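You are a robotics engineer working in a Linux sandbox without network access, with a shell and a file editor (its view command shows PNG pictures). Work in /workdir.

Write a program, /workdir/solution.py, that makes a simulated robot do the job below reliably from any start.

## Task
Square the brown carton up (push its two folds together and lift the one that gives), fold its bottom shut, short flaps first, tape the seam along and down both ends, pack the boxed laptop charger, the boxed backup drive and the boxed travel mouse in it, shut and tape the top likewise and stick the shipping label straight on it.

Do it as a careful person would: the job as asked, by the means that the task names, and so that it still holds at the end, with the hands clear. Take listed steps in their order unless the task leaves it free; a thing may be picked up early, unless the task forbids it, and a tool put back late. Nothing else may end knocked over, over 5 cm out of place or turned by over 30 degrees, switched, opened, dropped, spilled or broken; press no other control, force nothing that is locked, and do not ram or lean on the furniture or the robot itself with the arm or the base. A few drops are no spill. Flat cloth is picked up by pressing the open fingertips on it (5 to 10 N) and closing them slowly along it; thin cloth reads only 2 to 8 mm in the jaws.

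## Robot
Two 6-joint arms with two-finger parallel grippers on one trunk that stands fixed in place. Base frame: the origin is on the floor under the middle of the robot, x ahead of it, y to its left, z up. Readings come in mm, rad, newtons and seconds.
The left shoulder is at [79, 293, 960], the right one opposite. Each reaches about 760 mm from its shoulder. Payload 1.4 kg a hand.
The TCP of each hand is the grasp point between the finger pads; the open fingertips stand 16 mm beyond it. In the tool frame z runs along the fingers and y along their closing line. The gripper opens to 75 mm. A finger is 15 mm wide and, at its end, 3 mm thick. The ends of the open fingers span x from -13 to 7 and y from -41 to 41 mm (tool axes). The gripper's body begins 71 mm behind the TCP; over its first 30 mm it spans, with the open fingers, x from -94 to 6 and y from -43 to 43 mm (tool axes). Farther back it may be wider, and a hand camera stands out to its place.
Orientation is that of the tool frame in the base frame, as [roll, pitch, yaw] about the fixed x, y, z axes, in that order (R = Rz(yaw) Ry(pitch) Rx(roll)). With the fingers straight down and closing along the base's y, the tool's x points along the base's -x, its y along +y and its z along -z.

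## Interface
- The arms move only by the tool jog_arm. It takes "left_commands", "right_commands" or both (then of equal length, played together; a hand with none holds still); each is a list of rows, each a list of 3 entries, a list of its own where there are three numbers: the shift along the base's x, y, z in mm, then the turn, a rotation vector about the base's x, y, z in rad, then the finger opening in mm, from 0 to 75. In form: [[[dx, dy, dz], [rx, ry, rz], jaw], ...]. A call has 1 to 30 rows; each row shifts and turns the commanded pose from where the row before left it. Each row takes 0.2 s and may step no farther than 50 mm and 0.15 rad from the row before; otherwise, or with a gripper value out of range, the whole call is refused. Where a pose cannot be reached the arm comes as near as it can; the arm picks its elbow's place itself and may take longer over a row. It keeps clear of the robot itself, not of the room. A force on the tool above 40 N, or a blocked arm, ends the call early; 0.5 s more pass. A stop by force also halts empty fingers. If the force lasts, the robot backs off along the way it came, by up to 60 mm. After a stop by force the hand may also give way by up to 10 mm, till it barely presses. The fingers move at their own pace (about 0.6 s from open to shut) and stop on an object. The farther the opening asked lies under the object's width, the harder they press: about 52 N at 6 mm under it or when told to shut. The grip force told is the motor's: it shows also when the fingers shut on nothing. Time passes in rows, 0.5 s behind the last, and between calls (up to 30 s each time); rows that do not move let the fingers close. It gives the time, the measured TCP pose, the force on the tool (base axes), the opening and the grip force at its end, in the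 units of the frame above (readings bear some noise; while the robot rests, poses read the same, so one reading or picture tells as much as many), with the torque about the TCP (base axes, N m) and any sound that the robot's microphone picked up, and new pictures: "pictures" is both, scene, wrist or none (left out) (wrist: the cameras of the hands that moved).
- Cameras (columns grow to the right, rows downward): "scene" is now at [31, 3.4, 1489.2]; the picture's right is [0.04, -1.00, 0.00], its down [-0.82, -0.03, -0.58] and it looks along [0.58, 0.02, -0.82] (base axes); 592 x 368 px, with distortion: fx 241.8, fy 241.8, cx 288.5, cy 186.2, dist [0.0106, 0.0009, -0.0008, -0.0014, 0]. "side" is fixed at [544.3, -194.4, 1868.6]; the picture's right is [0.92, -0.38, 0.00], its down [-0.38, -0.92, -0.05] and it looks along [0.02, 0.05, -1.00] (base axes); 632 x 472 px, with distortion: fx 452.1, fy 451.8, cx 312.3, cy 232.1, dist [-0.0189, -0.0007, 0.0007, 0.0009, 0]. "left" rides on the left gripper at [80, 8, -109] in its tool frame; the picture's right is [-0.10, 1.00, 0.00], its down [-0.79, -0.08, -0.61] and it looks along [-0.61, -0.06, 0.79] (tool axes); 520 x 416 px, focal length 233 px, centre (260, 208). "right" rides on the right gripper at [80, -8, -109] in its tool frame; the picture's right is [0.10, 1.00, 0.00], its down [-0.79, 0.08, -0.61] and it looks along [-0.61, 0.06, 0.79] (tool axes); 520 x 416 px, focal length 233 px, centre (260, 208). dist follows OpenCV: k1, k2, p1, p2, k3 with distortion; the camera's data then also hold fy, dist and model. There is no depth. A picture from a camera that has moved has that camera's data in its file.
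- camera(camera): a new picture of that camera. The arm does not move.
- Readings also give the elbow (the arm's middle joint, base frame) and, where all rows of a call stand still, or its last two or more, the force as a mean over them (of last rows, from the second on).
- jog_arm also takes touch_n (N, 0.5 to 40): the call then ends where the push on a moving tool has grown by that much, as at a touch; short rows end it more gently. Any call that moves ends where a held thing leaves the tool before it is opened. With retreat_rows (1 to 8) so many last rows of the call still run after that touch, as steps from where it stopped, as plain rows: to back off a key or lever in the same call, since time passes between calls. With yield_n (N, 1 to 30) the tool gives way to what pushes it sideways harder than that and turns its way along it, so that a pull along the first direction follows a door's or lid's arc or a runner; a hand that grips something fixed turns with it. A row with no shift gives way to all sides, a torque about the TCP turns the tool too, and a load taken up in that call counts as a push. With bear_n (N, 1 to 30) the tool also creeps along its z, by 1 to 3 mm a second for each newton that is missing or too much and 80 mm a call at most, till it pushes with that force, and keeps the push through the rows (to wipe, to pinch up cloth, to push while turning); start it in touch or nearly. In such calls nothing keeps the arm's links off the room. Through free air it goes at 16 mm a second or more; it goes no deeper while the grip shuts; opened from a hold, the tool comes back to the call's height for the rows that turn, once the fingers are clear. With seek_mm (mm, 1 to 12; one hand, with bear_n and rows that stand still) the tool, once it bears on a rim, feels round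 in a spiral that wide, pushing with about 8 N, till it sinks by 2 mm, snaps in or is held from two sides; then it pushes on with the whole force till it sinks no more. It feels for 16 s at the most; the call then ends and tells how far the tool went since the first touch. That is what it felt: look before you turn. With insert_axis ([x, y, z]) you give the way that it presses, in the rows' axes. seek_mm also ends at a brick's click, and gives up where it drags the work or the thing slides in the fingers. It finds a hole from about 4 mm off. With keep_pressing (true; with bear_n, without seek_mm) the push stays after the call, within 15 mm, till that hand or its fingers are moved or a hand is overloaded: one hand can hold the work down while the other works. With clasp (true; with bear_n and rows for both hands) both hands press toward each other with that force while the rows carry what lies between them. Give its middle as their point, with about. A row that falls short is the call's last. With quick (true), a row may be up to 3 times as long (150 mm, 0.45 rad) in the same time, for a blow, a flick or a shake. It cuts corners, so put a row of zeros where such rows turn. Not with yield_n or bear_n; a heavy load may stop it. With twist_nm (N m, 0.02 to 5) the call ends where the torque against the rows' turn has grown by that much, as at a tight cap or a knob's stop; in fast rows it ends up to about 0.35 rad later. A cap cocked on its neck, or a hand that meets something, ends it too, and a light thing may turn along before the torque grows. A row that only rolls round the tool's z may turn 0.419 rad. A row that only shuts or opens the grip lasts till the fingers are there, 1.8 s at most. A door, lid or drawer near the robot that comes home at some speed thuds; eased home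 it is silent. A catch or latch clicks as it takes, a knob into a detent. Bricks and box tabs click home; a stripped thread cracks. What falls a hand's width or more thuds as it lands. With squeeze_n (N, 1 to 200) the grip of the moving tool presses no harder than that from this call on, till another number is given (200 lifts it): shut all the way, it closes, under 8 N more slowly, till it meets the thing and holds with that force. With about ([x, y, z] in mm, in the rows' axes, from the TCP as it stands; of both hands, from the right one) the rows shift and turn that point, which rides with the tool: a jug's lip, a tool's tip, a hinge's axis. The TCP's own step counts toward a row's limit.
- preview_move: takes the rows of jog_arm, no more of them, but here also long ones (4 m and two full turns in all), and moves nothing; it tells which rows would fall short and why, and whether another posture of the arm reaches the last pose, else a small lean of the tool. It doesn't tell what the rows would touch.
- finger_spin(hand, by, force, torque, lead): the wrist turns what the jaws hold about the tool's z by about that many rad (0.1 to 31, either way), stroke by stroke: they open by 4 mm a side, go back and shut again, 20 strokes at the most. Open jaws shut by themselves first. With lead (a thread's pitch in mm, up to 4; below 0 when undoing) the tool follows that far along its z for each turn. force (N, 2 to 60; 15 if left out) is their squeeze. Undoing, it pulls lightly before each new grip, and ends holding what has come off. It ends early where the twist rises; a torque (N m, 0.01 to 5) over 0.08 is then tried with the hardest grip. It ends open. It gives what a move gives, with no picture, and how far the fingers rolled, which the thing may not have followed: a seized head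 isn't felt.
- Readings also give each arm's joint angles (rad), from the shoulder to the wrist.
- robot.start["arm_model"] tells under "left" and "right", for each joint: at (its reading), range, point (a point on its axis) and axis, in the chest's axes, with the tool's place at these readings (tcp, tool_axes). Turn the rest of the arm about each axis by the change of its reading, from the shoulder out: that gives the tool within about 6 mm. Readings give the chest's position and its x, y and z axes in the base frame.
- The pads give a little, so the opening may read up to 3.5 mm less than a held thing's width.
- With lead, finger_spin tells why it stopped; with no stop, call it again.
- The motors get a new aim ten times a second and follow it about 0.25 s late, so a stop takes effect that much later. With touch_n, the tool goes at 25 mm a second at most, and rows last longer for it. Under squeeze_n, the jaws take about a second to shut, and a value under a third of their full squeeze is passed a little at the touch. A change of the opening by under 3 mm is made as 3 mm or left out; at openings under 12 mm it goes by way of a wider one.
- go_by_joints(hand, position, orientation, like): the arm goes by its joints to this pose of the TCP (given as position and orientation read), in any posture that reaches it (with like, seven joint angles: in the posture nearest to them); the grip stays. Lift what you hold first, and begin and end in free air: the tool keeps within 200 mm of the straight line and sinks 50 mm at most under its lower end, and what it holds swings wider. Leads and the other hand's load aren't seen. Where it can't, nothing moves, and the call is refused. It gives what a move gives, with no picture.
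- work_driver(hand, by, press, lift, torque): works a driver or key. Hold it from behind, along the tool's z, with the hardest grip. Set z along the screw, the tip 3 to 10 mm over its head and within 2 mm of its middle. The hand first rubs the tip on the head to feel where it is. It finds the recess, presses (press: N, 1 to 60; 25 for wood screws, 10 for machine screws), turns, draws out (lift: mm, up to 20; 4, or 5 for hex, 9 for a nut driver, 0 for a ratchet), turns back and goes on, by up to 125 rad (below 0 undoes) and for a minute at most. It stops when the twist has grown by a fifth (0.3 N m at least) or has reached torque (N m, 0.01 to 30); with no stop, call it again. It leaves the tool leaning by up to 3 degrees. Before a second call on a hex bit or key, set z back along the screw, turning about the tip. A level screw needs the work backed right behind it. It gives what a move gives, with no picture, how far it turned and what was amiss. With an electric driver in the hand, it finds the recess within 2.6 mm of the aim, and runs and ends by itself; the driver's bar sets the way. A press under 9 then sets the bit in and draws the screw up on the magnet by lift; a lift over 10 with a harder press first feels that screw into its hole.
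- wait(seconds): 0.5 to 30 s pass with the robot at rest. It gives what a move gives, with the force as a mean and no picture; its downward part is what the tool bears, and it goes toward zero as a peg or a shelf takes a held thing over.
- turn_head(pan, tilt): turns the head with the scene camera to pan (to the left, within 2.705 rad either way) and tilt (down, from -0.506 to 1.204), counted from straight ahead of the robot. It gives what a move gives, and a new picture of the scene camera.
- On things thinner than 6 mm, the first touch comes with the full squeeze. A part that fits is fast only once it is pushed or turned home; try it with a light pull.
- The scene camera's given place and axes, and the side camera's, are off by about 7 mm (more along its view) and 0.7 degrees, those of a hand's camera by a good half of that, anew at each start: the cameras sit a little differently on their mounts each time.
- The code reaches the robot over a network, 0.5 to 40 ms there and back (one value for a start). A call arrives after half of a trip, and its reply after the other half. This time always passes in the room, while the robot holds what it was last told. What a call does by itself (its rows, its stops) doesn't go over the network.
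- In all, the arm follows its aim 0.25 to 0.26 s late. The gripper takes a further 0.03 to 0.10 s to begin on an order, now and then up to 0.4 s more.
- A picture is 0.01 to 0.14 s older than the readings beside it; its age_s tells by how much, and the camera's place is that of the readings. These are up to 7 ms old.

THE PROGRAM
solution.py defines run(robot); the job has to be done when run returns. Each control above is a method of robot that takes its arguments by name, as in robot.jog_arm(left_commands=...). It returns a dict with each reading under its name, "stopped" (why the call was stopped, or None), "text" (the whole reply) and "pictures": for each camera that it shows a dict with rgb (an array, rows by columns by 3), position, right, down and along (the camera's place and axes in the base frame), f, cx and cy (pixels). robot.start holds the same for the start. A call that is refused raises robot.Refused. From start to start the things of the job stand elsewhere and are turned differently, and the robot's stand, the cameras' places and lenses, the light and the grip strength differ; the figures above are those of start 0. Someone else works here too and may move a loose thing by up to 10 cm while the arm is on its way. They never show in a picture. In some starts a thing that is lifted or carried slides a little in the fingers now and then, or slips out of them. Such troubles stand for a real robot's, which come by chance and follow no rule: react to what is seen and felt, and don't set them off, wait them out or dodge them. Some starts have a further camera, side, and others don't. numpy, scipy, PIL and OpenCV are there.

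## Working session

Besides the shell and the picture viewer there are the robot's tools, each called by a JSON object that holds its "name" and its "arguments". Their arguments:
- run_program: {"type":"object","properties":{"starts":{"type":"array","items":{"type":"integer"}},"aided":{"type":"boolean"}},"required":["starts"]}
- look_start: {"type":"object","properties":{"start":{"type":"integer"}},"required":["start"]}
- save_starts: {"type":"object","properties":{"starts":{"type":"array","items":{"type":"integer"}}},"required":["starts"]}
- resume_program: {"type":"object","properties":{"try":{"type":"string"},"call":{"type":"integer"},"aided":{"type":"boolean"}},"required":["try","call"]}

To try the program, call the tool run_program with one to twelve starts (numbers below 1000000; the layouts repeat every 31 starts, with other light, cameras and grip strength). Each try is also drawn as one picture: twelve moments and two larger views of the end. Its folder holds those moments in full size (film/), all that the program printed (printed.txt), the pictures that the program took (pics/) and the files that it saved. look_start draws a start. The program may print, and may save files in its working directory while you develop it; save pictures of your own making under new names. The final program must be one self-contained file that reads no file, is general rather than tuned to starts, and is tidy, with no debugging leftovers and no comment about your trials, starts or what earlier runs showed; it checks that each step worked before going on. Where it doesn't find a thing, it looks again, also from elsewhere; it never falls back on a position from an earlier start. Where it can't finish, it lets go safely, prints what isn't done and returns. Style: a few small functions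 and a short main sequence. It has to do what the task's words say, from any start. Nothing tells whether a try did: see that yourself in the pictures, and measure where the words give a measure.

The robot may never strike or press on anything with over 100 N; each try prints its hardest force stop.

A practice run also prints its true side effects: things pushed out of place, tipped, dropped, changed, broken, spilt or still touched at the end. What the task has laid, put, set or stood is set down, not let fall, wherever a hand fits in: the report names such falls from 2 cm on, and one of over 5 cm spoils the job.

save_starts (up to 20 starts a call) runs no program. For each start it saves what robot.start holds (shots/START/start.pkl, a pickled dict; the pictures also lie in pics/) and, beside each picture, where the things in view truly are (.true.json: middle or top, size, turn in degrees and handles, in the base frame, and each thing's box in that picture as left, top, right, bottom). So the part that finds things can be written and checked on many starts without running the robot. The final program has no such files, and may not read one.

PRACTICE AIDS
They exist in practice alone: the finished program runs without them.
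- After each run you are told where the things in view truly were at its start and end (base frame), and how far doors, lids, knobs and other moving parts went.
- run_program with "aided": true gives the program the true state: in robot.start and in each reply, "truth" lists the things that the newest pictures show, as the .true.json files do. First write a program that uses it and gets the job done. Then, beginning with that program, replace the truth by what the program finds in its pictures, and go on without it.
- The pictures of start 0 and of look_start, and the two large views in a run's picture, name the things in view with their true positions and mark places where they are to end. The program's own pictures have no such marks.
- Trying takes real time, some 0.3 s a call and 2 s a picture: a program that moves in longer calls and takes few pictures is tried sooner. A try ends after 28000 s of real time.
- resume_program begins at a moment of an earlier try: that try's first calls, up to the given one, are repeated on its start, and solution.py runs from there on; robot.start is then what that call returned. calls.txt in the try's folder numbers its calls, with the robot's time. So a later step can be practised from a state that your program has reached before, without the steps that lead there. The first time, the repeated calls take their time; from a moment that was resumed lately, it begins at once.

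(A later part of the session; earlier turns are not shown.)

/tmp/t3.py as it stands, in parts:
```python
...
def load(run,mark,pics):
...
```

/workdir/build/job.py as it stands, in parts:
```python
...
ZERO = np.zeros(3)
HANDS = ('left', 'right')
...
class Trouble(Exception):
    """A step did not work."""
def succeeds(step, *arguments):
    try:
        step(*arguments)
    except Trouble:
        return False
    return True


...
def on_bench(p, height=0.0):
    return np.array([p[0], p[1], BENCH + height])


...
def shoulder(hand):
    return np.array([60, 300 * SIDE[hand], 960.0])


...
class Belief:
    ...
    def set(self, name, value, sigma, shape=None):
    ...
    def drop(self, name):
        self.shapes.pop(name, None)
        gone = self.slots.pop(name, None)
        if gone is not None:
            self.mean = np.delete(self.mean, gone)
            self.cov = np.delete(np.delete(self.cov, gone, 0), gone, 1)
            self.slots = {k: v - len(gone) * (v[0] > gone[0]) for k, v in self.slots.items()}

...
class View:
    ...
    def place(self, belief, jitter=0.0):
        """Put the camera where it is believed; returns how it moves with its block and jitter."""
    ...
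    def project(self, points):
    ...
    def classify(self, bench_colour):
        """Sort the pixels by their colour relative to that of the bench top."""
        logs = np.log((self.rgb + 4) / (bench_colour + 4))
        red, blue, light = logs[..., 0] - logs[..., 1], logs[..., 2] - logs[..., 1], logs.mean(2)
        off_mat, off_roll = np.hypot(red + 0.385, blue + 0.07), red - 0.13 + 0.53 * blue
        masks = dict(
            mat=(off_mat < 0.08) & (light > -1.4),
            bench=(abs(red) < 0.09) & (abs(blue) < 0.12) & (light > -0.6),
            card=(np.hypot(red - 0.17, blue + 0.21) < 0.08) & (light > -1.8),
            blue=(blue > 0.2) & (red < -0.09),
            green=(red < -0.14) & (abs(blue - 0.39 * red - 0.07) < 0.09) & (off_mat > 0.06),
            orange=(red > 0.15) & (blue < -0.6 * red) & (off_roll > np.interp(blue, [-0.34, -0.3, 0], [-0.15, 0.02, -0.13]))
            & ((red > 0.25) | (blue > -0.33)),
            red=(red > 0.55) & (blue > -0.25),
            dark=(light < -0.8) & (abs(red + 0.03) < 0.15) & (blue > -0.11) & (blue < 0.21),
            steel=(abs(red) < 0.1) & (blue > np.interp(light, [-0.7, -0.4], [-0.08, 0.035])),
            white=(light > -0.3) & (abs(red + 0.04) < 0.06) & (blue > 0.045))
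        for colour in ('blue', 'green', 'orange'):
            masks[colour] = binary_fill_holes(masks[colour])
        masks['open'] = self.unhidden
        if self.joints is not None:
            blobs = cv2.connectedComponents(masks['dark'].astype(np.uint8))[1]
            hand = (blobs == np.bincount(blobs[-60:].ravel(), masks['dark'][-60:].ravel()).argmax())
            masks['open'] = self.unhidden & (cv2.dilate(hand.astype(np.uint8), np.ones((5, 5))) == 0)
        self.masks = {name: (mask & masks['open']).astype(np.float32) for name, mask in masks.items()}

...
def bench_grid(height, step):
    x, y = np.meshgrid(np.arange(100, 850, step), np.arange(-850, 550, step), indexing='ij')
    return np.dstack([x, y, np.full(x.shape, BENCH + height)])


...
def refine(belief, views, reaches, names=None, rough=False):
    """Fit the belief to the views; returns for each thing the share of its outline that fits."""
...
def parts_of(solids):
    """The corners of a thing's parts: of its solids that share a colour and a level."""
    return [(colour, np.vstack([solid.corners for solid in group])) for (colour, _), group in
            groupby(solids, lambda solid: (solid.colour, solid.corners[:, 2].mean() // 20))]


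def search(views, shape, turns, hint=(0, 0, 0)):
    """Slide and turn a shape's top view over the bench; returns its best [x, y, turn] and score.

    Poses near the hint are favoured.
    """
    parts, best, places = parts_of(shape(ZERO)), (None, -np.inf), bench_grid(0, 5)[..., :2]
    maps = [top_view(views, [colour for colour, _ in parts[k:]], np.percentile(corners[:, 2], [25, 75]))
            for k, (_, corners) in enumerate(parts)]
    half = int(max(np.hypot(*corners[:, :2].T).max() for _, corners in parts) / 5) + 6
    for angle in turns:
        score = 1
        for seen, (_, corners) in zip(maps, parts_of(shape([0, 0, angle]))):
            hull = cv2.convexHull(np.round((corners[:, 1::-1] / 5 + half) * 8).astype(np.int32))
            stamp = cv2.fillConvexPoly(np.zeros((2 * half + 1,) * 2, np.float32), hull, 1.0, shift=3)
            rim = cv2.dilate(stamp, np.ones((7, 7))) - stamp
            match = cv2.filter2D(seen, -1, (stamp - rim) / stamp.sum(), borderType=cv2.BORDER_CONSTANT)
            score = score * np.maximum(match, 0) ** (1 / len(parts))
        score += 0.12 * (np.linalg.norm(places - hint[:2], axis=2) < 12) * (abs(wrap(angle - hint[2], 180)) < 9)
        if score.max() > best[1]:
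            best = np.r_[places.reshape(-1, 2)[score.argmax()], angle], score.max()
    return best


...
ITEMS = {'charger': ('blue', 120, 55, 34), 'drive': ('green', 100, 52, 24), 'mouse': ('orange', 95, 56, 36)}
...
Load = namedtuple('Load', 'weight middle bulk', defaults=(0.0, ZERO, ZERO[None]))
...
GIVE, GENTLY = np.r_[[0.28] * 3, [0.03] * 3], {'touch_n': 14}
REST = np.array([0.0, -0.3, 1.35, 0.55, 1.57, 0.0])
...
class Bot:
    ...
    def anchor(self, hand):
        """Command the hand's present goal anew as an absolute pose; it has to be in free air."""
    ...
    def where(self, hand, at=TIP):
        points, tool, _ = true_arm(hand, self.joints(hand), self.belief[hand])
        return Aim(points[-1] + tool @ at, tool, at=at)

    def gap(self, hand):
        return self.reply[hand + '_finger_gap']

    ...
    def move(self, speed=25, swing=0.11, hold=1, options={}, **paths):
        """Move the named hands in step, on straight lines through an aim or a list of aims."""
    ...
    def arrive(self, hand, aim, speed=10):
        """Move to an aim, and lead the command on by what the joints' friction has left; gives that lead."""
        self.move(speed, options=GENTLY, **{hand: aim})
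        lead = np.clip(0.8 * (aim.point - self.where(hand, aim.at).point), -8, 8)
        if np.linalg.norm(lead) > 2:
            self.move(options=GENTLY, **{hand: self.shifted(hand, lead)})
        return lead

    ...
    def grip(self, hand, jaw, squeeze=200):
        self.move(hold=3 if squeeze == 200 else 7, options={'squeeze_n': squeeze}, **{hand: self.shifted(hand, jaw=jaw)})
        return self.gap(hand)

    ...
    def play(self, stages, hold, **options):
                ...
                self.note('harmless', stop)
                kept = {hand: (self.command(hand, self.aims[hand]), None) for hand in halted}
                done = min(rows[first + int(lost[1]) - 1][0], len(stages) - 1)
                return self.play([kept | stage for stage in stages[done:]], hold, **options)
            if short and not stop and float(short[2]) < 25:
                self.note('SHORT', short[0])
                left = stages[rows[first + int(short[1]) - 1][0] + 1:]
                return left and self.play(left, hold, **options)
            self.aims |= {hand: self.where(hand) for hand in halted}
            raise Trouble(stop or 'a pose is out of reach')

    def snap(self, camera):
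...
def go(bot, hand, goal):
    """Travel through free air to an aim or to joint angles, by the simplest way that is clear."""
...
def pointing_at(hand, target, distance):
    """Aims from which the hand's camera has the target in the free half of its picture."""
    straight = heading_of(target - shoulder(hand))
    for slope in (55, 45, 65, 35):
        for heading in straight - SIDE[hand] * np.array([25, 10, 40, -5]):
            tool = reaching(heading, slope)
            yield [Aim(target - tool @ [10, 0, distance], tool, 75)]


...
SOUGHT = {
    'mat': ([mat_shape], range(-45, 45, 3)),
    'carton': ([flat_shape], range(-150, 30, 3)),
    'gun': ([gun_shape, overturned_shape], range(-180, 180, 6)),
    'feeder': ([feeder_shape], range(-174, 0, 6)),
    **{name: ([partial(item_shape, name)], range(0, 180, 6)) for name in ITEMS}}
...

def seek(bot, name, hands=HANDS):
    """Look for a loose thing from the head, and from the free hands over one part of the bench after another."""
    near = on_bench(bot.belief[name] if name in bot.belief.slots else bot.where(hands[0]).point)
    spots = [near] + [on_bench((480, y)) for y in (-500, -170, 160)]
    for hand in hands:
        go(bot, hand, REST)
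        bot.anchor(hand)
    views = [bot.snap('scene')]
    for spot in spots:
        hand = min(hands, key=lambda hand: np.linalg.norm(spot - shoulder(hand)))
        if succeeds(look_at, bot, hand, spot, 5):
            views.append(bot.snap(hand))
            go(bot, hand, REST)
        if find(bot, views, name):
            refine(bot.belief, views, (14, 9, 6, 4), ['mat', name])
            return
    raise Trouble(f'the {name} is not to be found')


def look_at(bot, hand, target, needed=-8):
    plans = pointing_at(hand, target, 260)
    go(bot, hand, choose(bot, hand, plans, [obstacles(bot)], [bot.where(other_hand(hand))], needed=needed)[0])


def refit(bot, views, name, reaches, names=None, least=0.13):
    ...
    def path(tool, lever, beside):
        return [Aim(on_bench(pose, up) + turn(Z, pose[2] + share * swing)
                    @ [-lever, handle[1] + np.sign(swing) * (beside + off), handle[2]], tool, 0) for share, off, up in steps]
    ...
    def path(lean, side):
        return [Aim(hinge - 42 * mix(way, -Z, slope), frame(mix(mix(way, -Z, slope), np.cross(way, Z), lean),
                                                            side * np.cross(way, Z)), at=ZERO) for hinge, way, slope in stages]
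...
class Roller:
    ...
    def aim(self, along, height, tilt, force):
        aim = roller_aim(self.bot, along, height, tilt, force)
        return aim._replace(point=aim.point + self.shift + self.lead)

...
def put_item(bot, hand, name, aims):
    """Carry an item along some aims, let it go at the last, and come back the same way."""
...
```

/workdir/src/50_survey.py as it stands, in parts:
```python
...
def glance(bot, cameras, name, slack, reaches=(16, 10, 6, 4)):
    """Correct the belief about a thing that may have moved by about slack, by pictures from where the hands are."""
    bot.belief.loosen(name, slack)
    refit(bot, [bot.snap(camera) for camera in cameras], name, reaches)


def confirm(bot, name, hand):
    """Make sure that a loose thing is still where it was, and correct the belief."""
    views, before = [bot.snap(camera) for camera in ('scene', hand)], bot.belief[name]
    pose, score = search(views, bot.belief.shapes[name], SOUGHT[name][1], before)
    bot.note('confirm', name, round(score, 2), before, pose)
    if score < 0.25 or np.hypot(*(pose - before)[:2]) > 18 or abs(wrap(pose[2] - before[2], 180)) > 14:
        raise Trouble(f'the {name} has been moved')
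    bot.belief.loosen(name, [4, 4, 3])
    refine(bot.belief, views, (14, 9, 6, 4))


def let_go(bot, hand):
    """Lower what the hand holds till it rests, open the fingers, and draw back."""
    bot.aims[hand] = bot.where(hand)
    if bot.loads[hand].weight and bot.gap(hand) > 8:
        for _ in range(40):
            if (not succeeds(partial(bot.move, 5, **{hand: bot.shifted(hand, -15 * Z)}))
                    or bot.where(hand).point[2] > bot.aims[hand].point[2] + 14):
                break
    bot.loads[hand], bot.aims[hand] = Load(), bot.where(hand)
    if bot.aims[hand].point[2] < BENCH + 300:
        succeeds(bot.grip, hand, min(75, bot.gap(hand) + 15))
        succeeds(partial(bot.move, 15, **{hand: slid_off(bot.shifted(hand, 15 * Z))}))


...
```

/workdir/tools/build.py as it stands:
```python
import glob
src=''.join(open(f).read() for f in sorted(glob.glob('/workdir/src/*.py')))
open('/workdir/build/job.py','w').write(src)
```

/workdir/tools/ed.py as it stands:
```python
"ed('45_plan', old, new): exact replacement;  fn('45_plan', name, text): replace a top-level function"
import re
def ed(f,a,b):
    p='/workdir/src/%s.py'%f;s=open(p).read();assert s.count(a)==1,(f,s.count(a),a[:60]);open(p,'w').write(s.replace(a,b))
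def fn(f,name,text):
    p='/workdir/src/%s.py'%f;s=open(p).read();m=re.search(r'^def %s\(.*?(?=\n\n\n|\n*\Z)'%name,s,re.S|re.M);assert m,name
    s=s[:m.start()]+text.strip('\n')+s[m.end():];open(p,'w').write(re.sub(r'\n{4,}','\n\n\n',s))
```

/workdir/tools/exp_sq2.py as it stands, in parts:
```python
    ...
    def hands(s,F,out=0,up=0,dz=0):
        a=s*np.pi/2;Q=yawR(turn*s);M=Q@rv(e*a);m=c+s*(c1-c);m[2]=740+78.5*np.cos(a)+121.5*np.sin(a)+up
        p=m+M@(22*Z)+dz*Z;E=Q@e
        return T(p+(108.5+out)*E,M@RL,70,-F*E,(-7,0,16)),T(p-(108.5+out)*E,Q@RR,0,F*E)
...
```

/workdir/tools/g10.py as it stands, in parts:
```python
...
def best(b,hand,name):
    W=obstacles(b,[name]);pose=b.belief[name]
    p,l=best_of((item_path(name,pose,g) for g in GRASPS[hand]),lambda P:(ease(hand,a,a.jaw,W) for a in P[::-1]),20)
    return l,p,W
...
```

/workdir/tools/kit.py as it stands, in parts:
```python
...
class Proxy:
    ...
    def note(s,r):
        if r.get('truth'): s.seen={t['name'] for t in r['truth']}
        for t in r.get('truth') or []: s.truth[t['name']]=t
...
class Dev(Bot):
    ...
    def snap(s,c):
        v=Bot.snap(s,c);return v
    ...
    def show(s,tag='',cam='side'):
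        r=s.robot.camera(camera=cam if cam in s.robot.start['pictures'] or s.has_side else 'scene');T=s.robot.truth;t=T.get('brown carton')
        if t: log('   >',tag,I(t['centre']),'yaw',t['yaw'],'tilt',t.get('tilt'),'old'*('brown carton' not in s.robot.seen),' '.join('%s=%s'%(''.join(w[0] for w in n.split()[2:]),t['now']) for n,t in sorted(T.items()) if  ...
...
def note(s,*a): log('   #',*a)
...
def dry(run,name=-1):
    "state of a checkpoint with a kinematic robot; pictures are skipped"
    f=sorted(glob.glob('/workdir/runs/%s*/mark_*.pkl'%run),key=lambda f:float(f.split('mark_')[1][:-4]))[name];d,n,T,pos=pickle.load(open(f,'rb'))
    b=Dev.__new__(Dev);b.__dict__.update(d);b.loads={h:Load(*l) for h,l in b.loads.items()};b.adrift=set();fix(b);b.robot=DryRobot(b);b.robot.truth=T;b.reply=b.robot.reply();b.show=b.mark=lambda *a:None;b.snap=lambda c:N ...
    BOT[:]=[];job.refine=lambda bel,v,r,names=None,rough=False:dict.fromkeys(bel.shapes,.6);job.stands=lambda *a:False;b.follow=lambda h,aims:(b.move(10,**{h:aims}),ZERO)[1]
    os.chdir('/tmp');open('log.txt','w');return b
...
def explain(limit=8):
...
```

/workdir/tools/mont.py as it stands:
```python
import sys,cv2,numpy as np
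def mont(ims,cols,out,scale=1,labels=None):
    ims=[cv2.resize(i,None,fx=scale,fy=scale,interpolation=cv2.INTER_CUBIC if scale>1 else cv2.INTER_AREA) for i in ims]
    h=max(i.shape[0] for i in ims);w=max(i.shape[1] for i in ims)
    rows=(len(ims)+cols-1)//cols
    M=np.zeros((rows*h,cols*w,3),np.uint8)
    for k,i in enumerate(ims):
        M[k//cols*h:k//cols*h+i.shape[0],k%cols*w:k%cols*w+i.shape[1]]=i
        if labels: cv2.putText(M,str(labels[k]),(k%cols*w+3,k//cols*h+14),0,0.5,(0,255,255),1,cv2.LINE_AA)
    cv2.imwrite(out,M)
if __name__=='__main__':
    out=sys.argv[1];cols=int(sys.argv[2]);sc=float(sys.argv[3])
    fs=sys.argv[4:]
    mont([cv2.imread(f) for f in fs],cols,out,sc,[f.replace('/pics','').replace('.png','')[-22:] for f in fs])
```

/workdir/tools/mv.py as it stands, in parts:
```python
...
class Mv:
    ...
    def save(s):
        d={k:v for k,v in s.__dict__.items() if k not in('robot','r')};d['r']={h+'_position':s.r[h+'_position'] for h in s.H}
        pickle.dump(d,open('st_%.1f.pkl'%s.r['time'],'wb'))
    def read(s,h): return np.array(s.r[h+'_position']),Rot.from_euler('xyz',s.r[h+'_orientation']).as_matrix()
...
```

View /tmp/o.png

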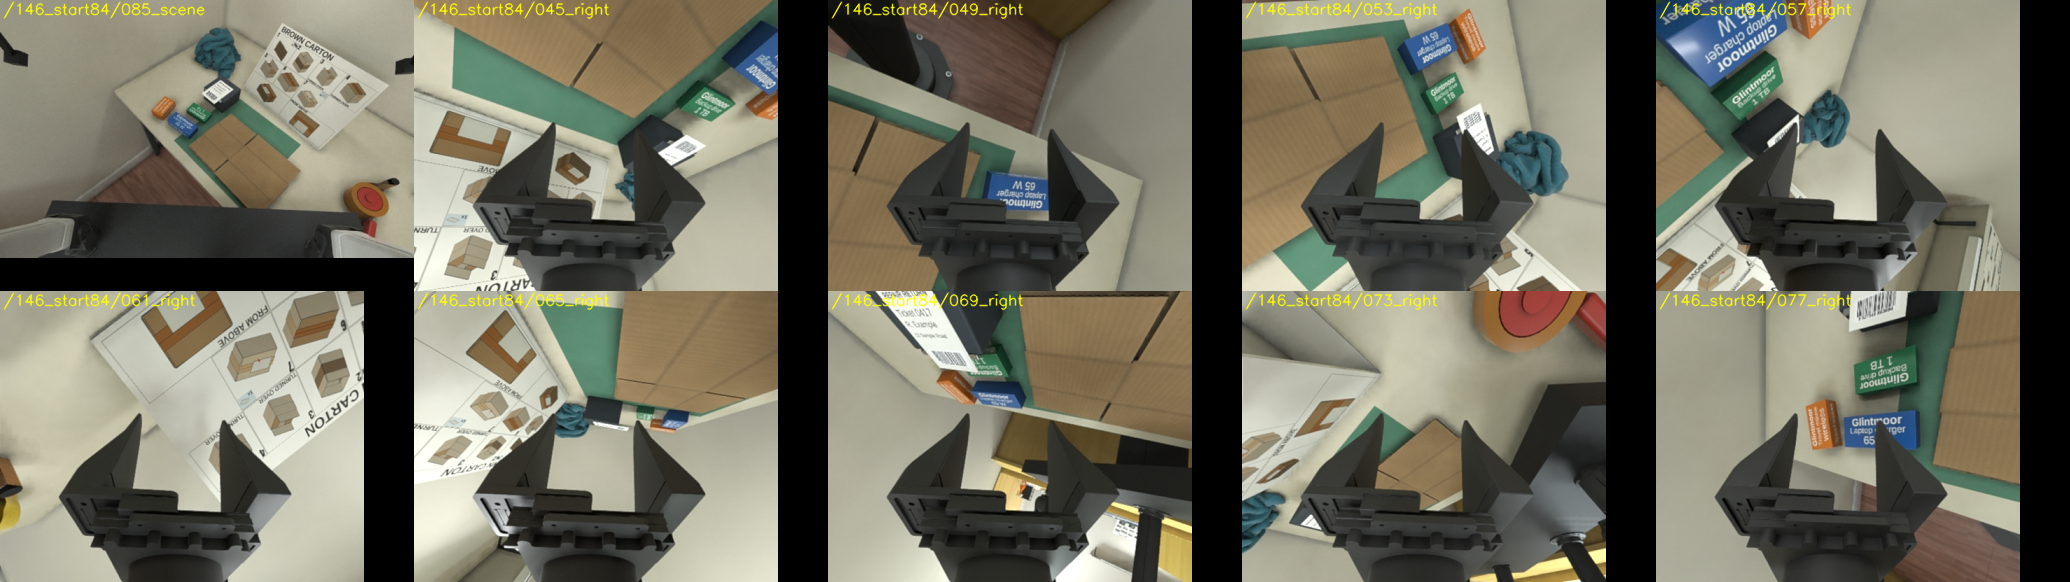

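```bash
cd /workdir; python3 - <<'EOF'
import sys; sys.path.insert(0,'tools')
from ed import *
fn('50_survey','find','''def likeliest(views, name):
    """The shape, pose and score with which a thing shows best."""
    shapes, turns = SOUGHT[name]
    return max(((shape, *search(views, shape, turns)) for shape in shapes), key=lambda found: found[2])


def find(bot, views, name, least=0.35):
    """Search the pictures for a thing, and believe it to be where it shows best; tells whether it does show."""
    shape, pose, score = likeliest(views, name)
    bot.note('find', name, pose, round(score, 2), SOUGHT[name][0].index(shape))
    if score > least:
        bot.belief.set(name, pose, [10, 10, 6], shape)
    return score > least
''')
fn('50_survey','seek','''def seek(bot, name, hands=HANDS):
    """Look for a loose thing from the head, and from the free hands: where it seems to be, then all over the bench."""
    near = on_bench(bot.belief[name] if name in bot.belief.slots else bot.where(hands[0]).point)
    places, visited = [near] + [on_bench(place) for place in ((480, -500), (480, -170), (480, 160), (300, -600))], []
    for hand in hands:
        go(bot, hand, REST)
        bot.anchor(hand)
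    views = [bot.snap('scene')]
    while len(visited) < 7:
        _, pose, score = likeliest(views, name)
        spots = [spot for spot in [on_bench(pose)] * int(score > 0.15) + places
                 if all(np.linalg.norm(spot - other) > 60 for other in visited)]
        if not spots:
            break
        visited.append(spots[0])
        hand = min(hands, key=lambda hand: np.linalg.norm(spots[0] - shoulder(hand)))
        if succeeds(look_at, bot, hand, spots[0], 5):
            views.append(bot.snap(hand))
            go(bot, hand, REST)
        if find(bot, views, name):
            refine(bot.belief, views, (14, 9, 6, 4), ['mat', name])
            return
    raise Trouble(f'the {name} is not to be found')
''')
ed('45_plan','for slope in (55, 45, 65, 35):','for slope in (55, 45, 65, 35, 80):')
EOF
python3 tools/build.py; cat > /tmp/t.py <<'EOF'
import sys; sys.path.insert(0,'/workdir/tools')
from kit import *
b=dry('136_start53',0);explain(30)
for s in ((220,-535),(300,-600),(250,-450),(480,-500)): look_at(b,'right',on_bench(s));go(b,'right',REST)
EOF
python3 /tmp/t.py; cat src/70_pack.py
```

```text
   look_at right (-31, 55, 0) []
   look_at right (-26, 55, 0) []
   look_at right (-13, 65, 0) ['0:27 room[-66 -36 126  74  70 -50]']
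   look_at right (0, 55, 0) []


# ---------------------------------------------------------------- packing

PACKING = {'charger': (1, 0), 'drive': (-1, 0), 'mouse': (-1, ITEMS['drive'][3])}
ROW, ITEM_SQUEEZE, OVER_FLAPS = 28.0, 18, 240.0
Grasp = namedtuple('Grasp', 'axes at')
Grasp.__doc__ = "The tool frame in an item's axes, and the middle of the item's top in the tool frame."


def item_grasps(pitches=(0,), tilts=(0,), twists=(0,), offsets=(0,)):
    """Grasps across an item's width, the straightest first."""
    ways = sorted(product(pitches, tilts, twists, offsets), key=lambda way: np.abs(way) @ [1, 5, 3, 2])
    return [Grasp(axes, offset * axes[0]) for pitch, tilt, twist, offset in ways for side in (1, -1)
            for axes in [turn(Z, twist) @ turn(X, tilt) @ frame(-Z, side * X) @ turn(Y, pitch)]]


GRASPS = {'right': item_grasps(), 'left': item_grasps(range(-40, 31, 10), (0, 10, -10), (0, 12, -12), (0, 24, -24))}


def item_path(name, pose, grasp, opened=True):
    """Aims from above down to the top of an item that lies at pose."""
    top, tool = on_bench(pose, ITEMS[name][3] + 3), turn(Z, pose[2]) @ grasp.axes
    jaw = min(75, ITEMS[name][2] + 16 + 30 * np.sqrt(1 - grasp.axes[1, 1] ** 2)) if opened else None
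    return [Aim(top + up * Z - back * tool[:, 2], tool, jaw, at=grasp.at) for up, back in ((30, 45), (20, 12), (0, 0))]


def item_bulk(name):
    """Points on an item's sides, about the middle of its top."""
    _, length, width, height = ITEMS[name]
    return np.array(list(product(np.linspace(-length, length, 5) / 2, (-width / 2, width / 2), (0, -height))))


def pick_path(bot, hand, name):
    return choose(bot, hand, (item_path(name, bot.belief[name], grasp) for grasp in GRASPS[hand]),
                  [obstacles(bot, [name])], enough=14, needed=5 if hand == 'right' else -3)


def pick_item(bot, hand, name):
    """Go over an item, look whether it is still there, and lift it; gives the grasp once the fingers have straightened it."""
    go(bot, other_hand(hand), REST)
    hover = pick_path(bot, hand, name)[0]
    grasp = Grasp(turn(Z, -bot.belief[name][2]) @ hover.tool, hover.at)
    go(bot, hand, hover)
    confirm(bot, name, hand)
    aims = item_path(name, bot.belief[name], grasp, False)
    bot.move(10, hold=0, **{hand: aims[1]})
    bot.arrive(hand, aims[2])
    if not -5 < bot.grip(hand, 0, ITEM_SQUEEZE) - ITEMS[name][2] < 8:
        raise Trouble(f'the {name} is not in the fingers')
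    bot.belief.drop(name)
    bot.loads[hand] = Load(1.5, grasp.at, item_bulk(name) @ grasp.axes + grasp.at)
    bot.move(15, **{hand: aims[1::-1]})
    return Grasp(frame(-Z, X) @ rot(np.arcsin(grasp.axes[2, 0]) * Y), grasp.at * [1, 0, 1])


def put_item(bot, hand, name, aims):
    """Carry an item along some aims, let it go at the last, and come back the same way."""
    go(bot, hand, aims[0])
    bot.move(15, hold=0, **{hand: aims[:-2]})
    lead = bot.arrive(hand, aims[-2])
    bot.move(6, hold=2, **{hand: aims[-1]._replace(point=aims[-1].point + lead)})
    bot.show('put ' + name)
    if bot.gap(hand) < ITEMS[name][2] - 5:
        raise Trouble(f'the {name} has slipped from the fingers')
    bot.grip(hand, ITEMS[name][2] + 5)
    bot.loads[hand] = Load()
    bot.move(18, **{hand: aims[-2::-1]})


def hand_over(bot, name):
    """Set an item down with the left hand where the right one can take it."""
    grasp, walls = pick_item(bot, 'left', name), obstacles(bot)

    def room(spot):
        outline = on_bench(spot, ITEMS[name][3]) + item_bulk(name) @ turn(Z, spot[2]).T
        yield min((outline @ bot.edge[0] - bot.edge[1]).min(), clearance(outline, walls))
        for hand, grasps in (('left', [grasp]), ('right', GRASPS['right'])):
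            yield max(min(ease(hand, aim, 75, walls) for aim in item_path(name, spot, g)[::2]) for g in grasps)
    spots = sorted(product(range(300, 501, 20), range(-40, 161, 20), range(0, 360, 15)),
                   key=lambda spot: np.linalg.norm(np.subtract(spot, (340, 60, 140))))
    spot, least = best_of(spots, room, 18)
    bot.note('spot', spot, least)
    put_item(bot, 'left', name, item_path(name, spot, grasp, False))
    bot.belief.set(name, spot, [5, 5, 4], partial(item_shape, name))


def stow_path(bot, name):
    """Aims from over the flaps down to an item's place in the carton; the hand's body stays near the middle."""
    (origin, u, v), (row, under) = placed(bot.belief['carton']), PACKING[name]
    heights = [*np.linspace(OVER_FLAPS, 85 + under / 2, 7), 2 * BOARD + under + ITEMS[name][3] + 11]
    return [Aim(origin - 4 * u + np.interp(height, [105, 180], [row * ROW, 0]) * v + height * Z,
                turn(u, np.interp(height, [105, OVER_FLAPS], [row * 15, -16])) @ frame(-Z, u), at=ZERO)
            for height in heights]


def pack(bot, name):
    if not succeeds(pick_path, bot, 'right', name):
        hand_over(bot, name)
    pick_item(bot, 'right', name)
    go(bot, 'right', stow_path(bot, name)[0])
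    glance(bot, ['scene', 'right'], 'carton', [4, 4, 2, 1, 3, 3, 3, 3])
    put_item(bot, 'right', name, stow_path(bot, name))


def pack_all(bot):
    for name in PACKING:
        persist(bot, name, HANDS, pack, name)
    watch_carton(bot, [8, 8, 4, 1, 4, 4, 4, 4])
```

```bash
cd /workdir; sed -n '/MARK 6/,$p' runs/146_start62/log.txt | grep -v "^go\|^succ" | tail -42 | cut -c1-150
```

```text
pick_item:2075 922 r [397  84 767] e [-1 -2  4] [0 0 0] F [0 0 2] g51 
pick_item:2079 924 r [397  83 838] e [ 0 -1 -4] [0 0 1] F [-1  1 -2] g51 
   # fit glance carton 0.47 [ 456.1 -173.4  134.1    1.8   -1.5    2.5    2.4   -4.4] ERR along 0.3 across -4.4 yaw -0.4
put_item:2086 935 r [ 472 -160  856] e [-6 -2  5] [0 0 1] F [ 1  0 -1] g51 
arrive:702 937 r [ 476 -159  832] e [-3 -2  7] [ 0 -1  1] F [-1  0 -1] g51 
arrive:705 938 r [ 477 -158  825] e [-4 -4  5] [0 0 1] F [-2  0 -1] g51 
put_item:2088 940 r [ 478 -156  782] e [-3 -1  6] [ 0 -1  1] F [0 0 0] g51 
   > put drive [ 513 -121  787] yaw -46.0 tilt 90  bbf=90.2 fbf=90.2 ftf=-5.4 lbf=89.9 lw=89.9 rbf=89.9 
put_item:2092 942 r [ 480 -155  783] e [-1  0  7] [ 1 -1  1] F [-1  0  0] g57 
put_item:2094 945 r [ 458 -179  979] e [-1 -3 -1] [0 0 0] F [-1  0 -1] g57 
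   # ease right -142 (0, 90, -179)
   # ease left 14 (0, 90, 1)
   # confirm mouse 0.77 [490.  239.6  -1.4] [485. 235.   0.]
   # fit confirm mouse 0.83 [489.5 238.8  -1.5] 
pick_item:2073 957 l [484 239 813] e [-6  0  2] [0 0 0] F [ 0 -1  1] g72 
arrive:702 959 l [487 237 780] e [-2 -2  1] [0 0 0] F [0 0 1] g72 
arrive:705 960 l [487 239 777] e [-4 -1 -1] [0 0 0] F [-1  0  0] g72 
pick_item:2075 963 l [491 238 776] e [ 0 -2 -2] [0 0 0] F [-1  0  1] g55 
pick_item:2079 965 l [486 236 848] e [-3 -3 -6] [ 0  1 -1] F [ 0  0 -2] g55 
   # spot (400, 80, 120) 18
   ? stopped in row 9 (left hand): the held thing left the tool; the commanded pose is now the measured one
  TROUBLE stopped in row 9 (left hand): the held thing left the tool; the commanded pose is now the measured o [] [array([400,  78, 835])]
   # RETRY mouse stopped in row 9 (left hand): the held thing left the tool; the commanded pose is now the measured one
   # ease left 25 (-58, 55, 0)
   # find mouse [ 420. -615.   84.] 0.43 0
   # fit seek mouse 0.29 [ 424.  -606.6   88.4] 
   # ease right -21 (0, 90, 92)
   # ease left -257 (-63, 59, -161)
   # RETRY mouse the left hand finds no room
   # ease right 25 (-15, 55, 0)
   # find mouse [ 415. -610.   84.] 0.47 0
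   # fit seek mouse 0.40 [ 423.5 -603.8   86. ] 
   # ease right -21 (0, 90, 94)
   # ease left -255 (-65, 59, -161)
   # RETRY mouse the left hand finds no room
   # ease right 25 (-15, 55, 0)
   # find mouse [ 415. -610.   84.] 0.47 0
   # fit seek mouse 0.51 [ 421.7 -602.2   86.1] 
   # ease right -21 (0, 90, 94)
   # ease left -253 (-65, 59, -161)
FAILED Trouble('the left hand finds no room') [('steps', 145), ('pack_all', 2134), ('persist', 1137), ('pack', 2125), ('hand_over', 2099), ('pick_item
   >  [ 513 -121  787] yaw -46.0 tilt 90   
```

```bash
cd /workdir; ls runs/146_start62/pics/*.png | tail -9 | xargs -n1 basename | tr '\n' ' '; python3 tools/mont.py /tmp/o.png 3 1.1 $(ls runs/146_start62/pics/*.png | tail -7 | head -3)
```

```text
605_scene.png 606_left.png 628_scene.png 631_left.png 639_scene.png 642_right.png 650_scene.png 653_right.png 656_side.png 
```

View /tmp/o.png

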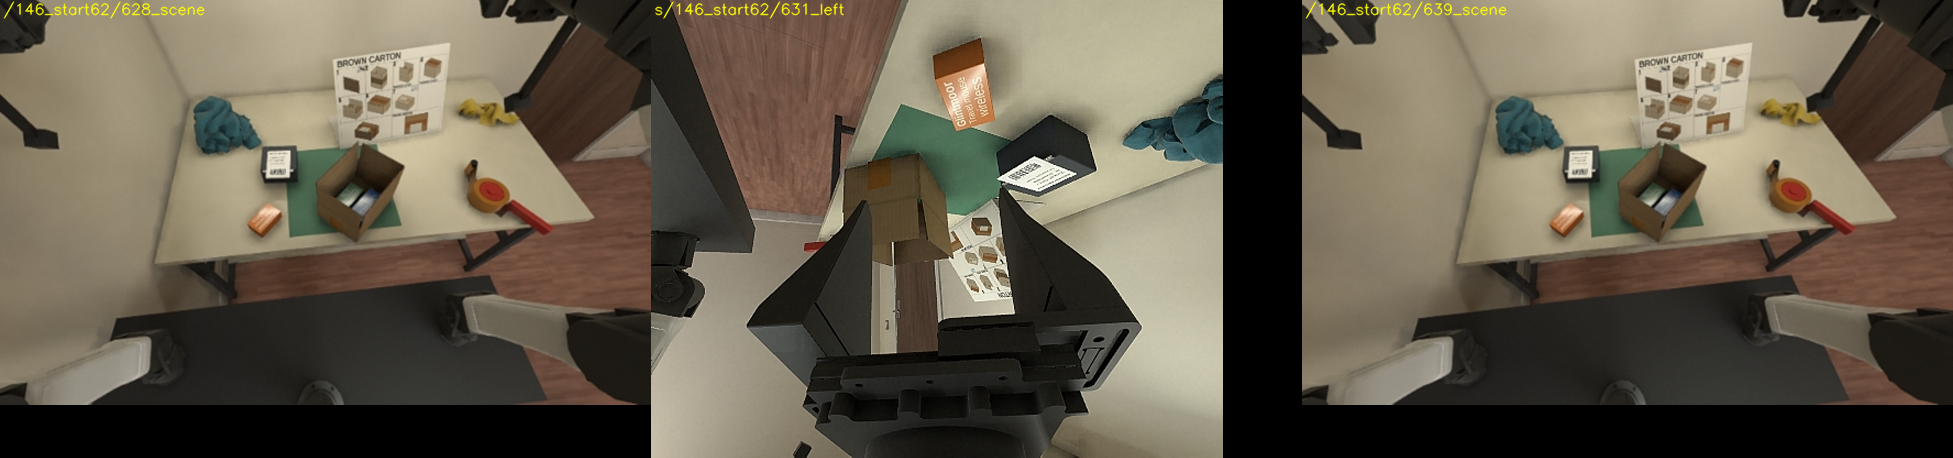

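```bash
cd /workdir; cat > /tmp/t6.py <<'EOF'
import sys; sys.path.insert(0,'/tmp')
from t3 import *
B,views=load('146_start62','146_start62',['628_scene','631_left'])
out=[]
for v in views:
    c=v.project(np.array([430,122,770.])).astype(int);r=25 if v.camera=='scene' else 60;sl=np.s_[c[1]-r:c[1]+r,c[0]-r:c[0]+r]
    out+=[cv2.resize(x,(400,400),interpolation=0) for x in (v.raw[sl],(255*np.dstack([v.masks['orange'],v.masks['bench'],v.masks['card']]))[sl].astype(np.uint8))]
Image.fromarray(np.hstack(out)).save('/tmp/o.png')
B.drop('charger');B.drop('drive');B.drop('mouse')
for vs in (views[:1],views[1:],views): print(likeliest(vs,'mouse')[1:],search(vs,partial(item_shape,'mouse'),range(0,180,6),np.array([430,122,137.])))
EOF
python3 /tmp/t6.py
```

```text
(array([ 440., -635.,  174.]), np.float32(0.4324576)) (array([ 440., -635.,  174.]), np.float32(0.4324576))
(array([ 380., -140.,   90.]), np.float32(0.21472844)) (array([ 380., -140.,   90.]), np.float32(0.21472844))
(array([ 440., -635.,  174.]), np.float32(0.4324576)) (array([ 440., -635.,  174.]), np.float32(0.4324576))
```

View /tmp/o.png

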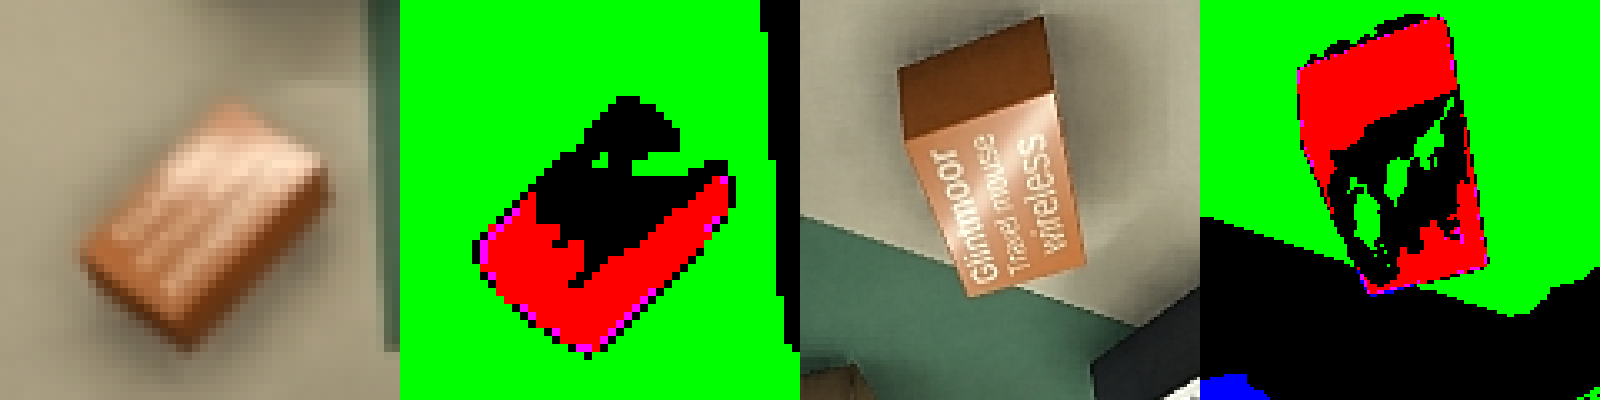

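```bash
cd /workdir; python3 - <<'EOF'
import sys; sys.path.insert(0,'tools')
from ed import *
ed('20_sight','''        for colour in ('blue', 'green', 'orange'):
''','''        masks['orange'] |= (red > 0.09) & (light > -0.03) & (blue > -0.25) & (blue < 0.06)
        for colour in ('blue', 'green', 'orange'):
''')
ed('20_sight','''def search(views, shape, turns, hint=(0, 0, 0)):
    """Slide and turn a shape's top view over the bench; returns its best [x, y, turn] and score.

    Poses near the hint are favoured.
    """
    parts, best, places = parts_of(shape(ZERO)), (None, -np.inf), bench_grid(0, 5)[..., :2]
''','''def search(views, shape, turns, hint=(0, 0, 0), taken=()):
    """Slide and turn a shape's top view over the bench; returns its best [x, y, turn] and score.

    Poses near the hint are favoured, and those near the places that are taken left out.
    """
    parts, best, places = parts_of(shape(ZERO)), (None, -np.inf), bench_grid(0, 5)[..., :2]
    vacant = np.prod([np.linalg.norm(places - place[:2], axis=2) > radius for place, radius in taken], 0)
''')
ed('20_sight','''        score = 1
''','''        score = vacant
''')
fn('50_survey','likeliest','''def taken_places(bot, name):
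    """Where an item is not sought: at the gun and the carton, whose tape has an item's colour."""
    return [(bot.belief[other], radius) for other, radius in (('gun', 70), ('carton', 120))
            if name in ITEMS and other in bot.belief.slots]


def likeliest(bot, views, name):
    """The shape, pose and score with which a thing shows best."""
    shapes, turns = SOUGHT[name]
    return max(((shape, *search(views, shape, turns, taken=taken_places(bot, name))) for shape in shapes),
               key=lambda found: found[2])
''')
s=open('src/50_survey.py').read().replace('= likeliest(views,','= likeliest(bot, views,').replace('SOUGHT[name][1], before)','SOUGHT[name][1], before, taken_places(bot, name))').replace('def find(bot, views, name, least=0.35)','def find(bot, views, name, least=0.33)')
open('src/50_survey.py','w').write(s)
ed('40_arms','''            self.aims |= {hand: self.where(hand) for hand in halted}
''','''            self.aims |= {hand: self.where(hand) for hand in halted}
            self.loads |= {lost[2]: Load()} if lost else {}
''')
ed('50_survey','''partial(bot.move, 5, **{hand''','''partial(bot.move, 5, options=GENTLY, **{hand''')
fn('70_pack','put_item','''def put_item(bot, hand, name, aims):
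    """Lower an item along some aims till it is down, let it go, and come back the same way."""
    go(bot, hand, aims[0])
    with suppress(Trouble):
        bot.move(15, hold=0, **{hand: aims[:-2]})
        lead = bot.arrive(hand, aims[-2])
        bot.move(6, hold=2, **{hand: aims[-1]._replace(point=aims[-1].point + lead)})
    bot.show('put ' + name)
    bot.grip(hand, ITEMS[name][2] + 5)
    bot.loads[hand], height = Load(), bot.where(hand, aims[0].at).point[2]
    bot.move(18, **{hand: [aim for aim in aims[-2:0:-1] if aim.point[2] > height] + aims[:1]})
''')
ed('70_pack','''    glance(bot, ['scene', 'right'], 'carton', [4, 4, 2, 1, 3, 3, 3, 3])
''','''    glance(bot, ['scene', 'right'], 'carton', [4, 4, 2, 1, 3, 3, 3, 3])
    if bot.gap('right') < ITEMS[name][2] - 5:
        raise Trouble(f'the {name} has slipped from the fingers')
''')
EOF
python3 tools/build.py; sed -i 's/likeliest(vs,.mouse.)/likeliest(type("b",(),{"belief":B}),vs,"mouse")/' /tmp/t6.py; python3 /tmp/t6.py;  sed -n '/MARK 9/,$p' runs/146_start55/log.txt | tail -42 | cut -c1-150; grep "fit\|done" runs/146_start55/log.txt | tail -12 | cut -c1-170
```

```text
(array([425., 125., 132.]), np.float64(0.41752320528030396)) (array([425., 125., 132.]), np.float64(0.537523205280304))
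(array([430., 125., 138.]), np.float64(0.5932915806770325)) (array([430., 125., 138.]), np.float64(0.7132915806770325))
(array([430., 125., 138.]), np.float64(0.5633776187896729)) (array([430., 125., 138.]), np.float64(0.6833776187896728))
MARK 9 fold the long top flaps call 778 t 1278.2
go:935 1284 r [ 351 -687  854] e [-2 -4  0] [-1  0  1] F [-3  3  0] g60 
   # confirm gun 0.72 [ 427.4 -603.7   32.7] [ 430. -605.   30.]
   # fit confirm gun 0.82 [ 427.4 -603.9   32. ] 
take_gun:1171 1288 r [ 350 -682  814] e [-2  0  5] [0 0 1] F [-1 -1  1] g60 
take_gun:1172 1290 r [ 348 -683  770] e [-3  0  1] [0 0 1] F [-1  2  0] g60 
take_gun:1173 1292 r [ 349 -685  770] e [-3 -2  1] [-1  0  0] F [-1  2  1] g22 
take_gun:1177 1293 r [ 351 -683  809] e [-1  0 -5] [0 0 0] F [ 1 -2 -5] g22 
bring_gun:1907 1294 r [ 352 -684  882] e [ 0 -1 -7] [0 0 0] F [ 0  0 -4] g22 
bring_gun:1909 1302 r [ 578 -502 1069] e [-2 -2 -3] [ 1  1 -1] F [ 2 -2 -3] g22 
bring_gun:1910 1304 r [ 585 -295  870] e [ 2 -1  4] [ 0 -1  0] F [-2  1 -5] g22 
run_tape:1925 1306 r [ 563 -266  793] e [ 8 -2  4] [ 0 -2  0] F [ 3 -1 -1] g22 
bear_down:1896 1308 l [ 430 -127  831] e [-5  5 -5] [1 1 0] F [ 0  0 29] g43 
   # -126.5 -47.0 miss [-8  5  5] [0 0 0] [0 0 0] [-4  1 -1]
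   # -126.5 -47.0 miss [-7  4  5] [ 5 -3 -3] [0 0 0] [-4  1  2]
   # -126.5 -47.0 miss [-6  4  5] [ 9 -5 -6] [0 0 0] [-4  0  5]
   # -126.5 -47.0 miss [-6  4  5] [13 -8 -9] [0 0 0] [-4  0  6]
   # -126.5 -47.0 miss [-6  5  6] [ 17 -10 -12] [0 0 0] [-5  0  7]
   # -126.5 -47.0 miss [-5  6  5] [ 20 -13 -16] [0 0 0] [-5  0  9]
withdraw:1594 1316 l [ 437 -131  850] e [ 1  1 -1] [0 0 0] F [-1  0  3] g43 
withdraw:1595 1317 l [ 413 -108  904] e [ 1 -2 -4] [0 0 0] F [-1  0 -1] g43 
go:935 1322 l [ 441  301 1336] e [ 1  1 -2] [0 0 0] F [ 0  0 -1] g43 
   ~ heard: snap
put_gun_b:1916 1326 r [ 574 -283  911] e [ 5 -3  4] [ 0 -1  0] F [-2  0 -6] g22 
put_gun_b:1917 1328 r [ 578 -499 1074] e [-3  1  2] [-1  0  0] F [-2  2 -5] g22 
put_gun_b:1918 1336 r [ 350 -683  891] e [0 0 2] [ 0 -1  1] F [ 0 -2 -4] g22 
lay_gun:1181 1337 r [ 350 -684  820] e [ 1 -1  6] [ 0 -1  1] F [-1  0 -2] g22 
lay_gun:1182 1339 r [ 349 -684  779] e [0 0 9] [ 0 -1  0] F [ 0  0 -2] g22 
lay_gun:1184 1340 r [ 350 -685  774] e [ 1 -2  5] [ 0 -2  0] F [-2  2  1] g22 
lay_gun:1185 1342 r [ 349 -688  774] e [ 0 -4  5] [-1 -1  0] F [-1  3  1] g60 
lay_gun:1187 1343 r [ 349 -686  850] e [ 0 -2 -4] [0 0 0] F [ 0  0 -1] g60 
FAILED Trouble('the roller has left its track') [('steps', 145), ('tape_seam', 1951), ('run_tape', 1927), ('to', 1857)]
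   >  [486 -48 787] yaw -59.0 tilt 90   
   # fit glance carton 0.35 [ 457.2 -172.2  134.4    1.8   -0.4    2.1    1.7   -4.1] ERR along -2.8 across -3.6 yaw -0.2
   # fit glance carton 0.29 [ 440.3 -153.8  102.6    1.    -0.8   -0.1   -8.4   -5.8] ERR along -2.7 across -2.1 yaw -0.4
   # fit glance carton 0.42 [ 440.5 -154.2  103.     0.1   -0.5   -1.5   -8.8   -4.6] ERR along -3.1 across -2.0 yaw -0.0
   # fit glance carton 0.59 [ 460.5 -173.3  130.6    0.4   -1.4   41.8   -0.8   -3.6] ERR along -2.3 across -4.3 yaw 0.7
   # fit glance carton 0.38 [ 462.  -172.9  129.9    1.2   -3.    42.    -8.2   -3.6] ERR along -3.1 across -2.9 yaw 0.0
   # fit glance carton 0.47 [ 460.9 -172.7  129.9   -0.    81.3   39.9   -3.6   -4.8] ERR along -2.2 across -3.6 yaw 0.0
   > done 8 [ 527 -123  787] yaw -50.0 tilt 90  btf=-3.1 fbf=90.0 ftf=-4.6 lbf=89.7 ltf=91.3 lw=90.0 rbf=89.7 rtf=91.9 
   # fit glance carton 0.46 [ 461.8 -173.6  130.    -0.9   88.9   93.1   -3.6   -4.5] 
   # fit glance carton 0.66 [ 468.3 -164.1  132.5    0.3   85.5   85.7   -3.4   39.7] 
   # fit glance carton 0.52 [ 468.6 -168.   132.1    1.    86.1   80.2   40.    38.7] ERR along -1.7 across -3.8 yaw 0.1
   > done 9 [ 532 -116  787] yaw -48.0 tilt 90  btf=90.3 ftf=90.2 ltf=90.0 lw=90.0 rbf=89.7 rtf=90.0 
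   # fit confirm gun 0.82 [ 427.4 -603.9   32. ] 
```

```bash
cd /workdir; cat > /tmp/t6.py <<'EOF'
import sys; sys.path.insert(0,'/tmp')
from t3 import *
ps=sorted(os.path.basename(f)[:-4] for f in glob.glob('/workdir/runs/138_start52/pics/*right.png'))[-11:]
B,views=load('138_start52','136_start52',ps)
vs=[views[i] for i in (0,4,7,10)]
Image.fromarray(np.vstack([np.hstack([v.raw for v in vs]),np.hstack([(255*np.dstack([v.masks['red'],v.masks['orange'],v.masks['steel']])).astype(np.uint8) for v in vs])])).resize((1560,624)).save('/tmp/o.png')
for v in views:
    a,b=views[0].masks['red']>0,v.masks['red']>0;print('%.2f'%((a&b).sum()/(a|b).sum()),end=' ')
EOF
python3 /tmp/t6.py
```

```text
1.00 0.97 0.96 0.94 0.91 0.87 0.86 0.68 0.79 0.89 0.87 
```

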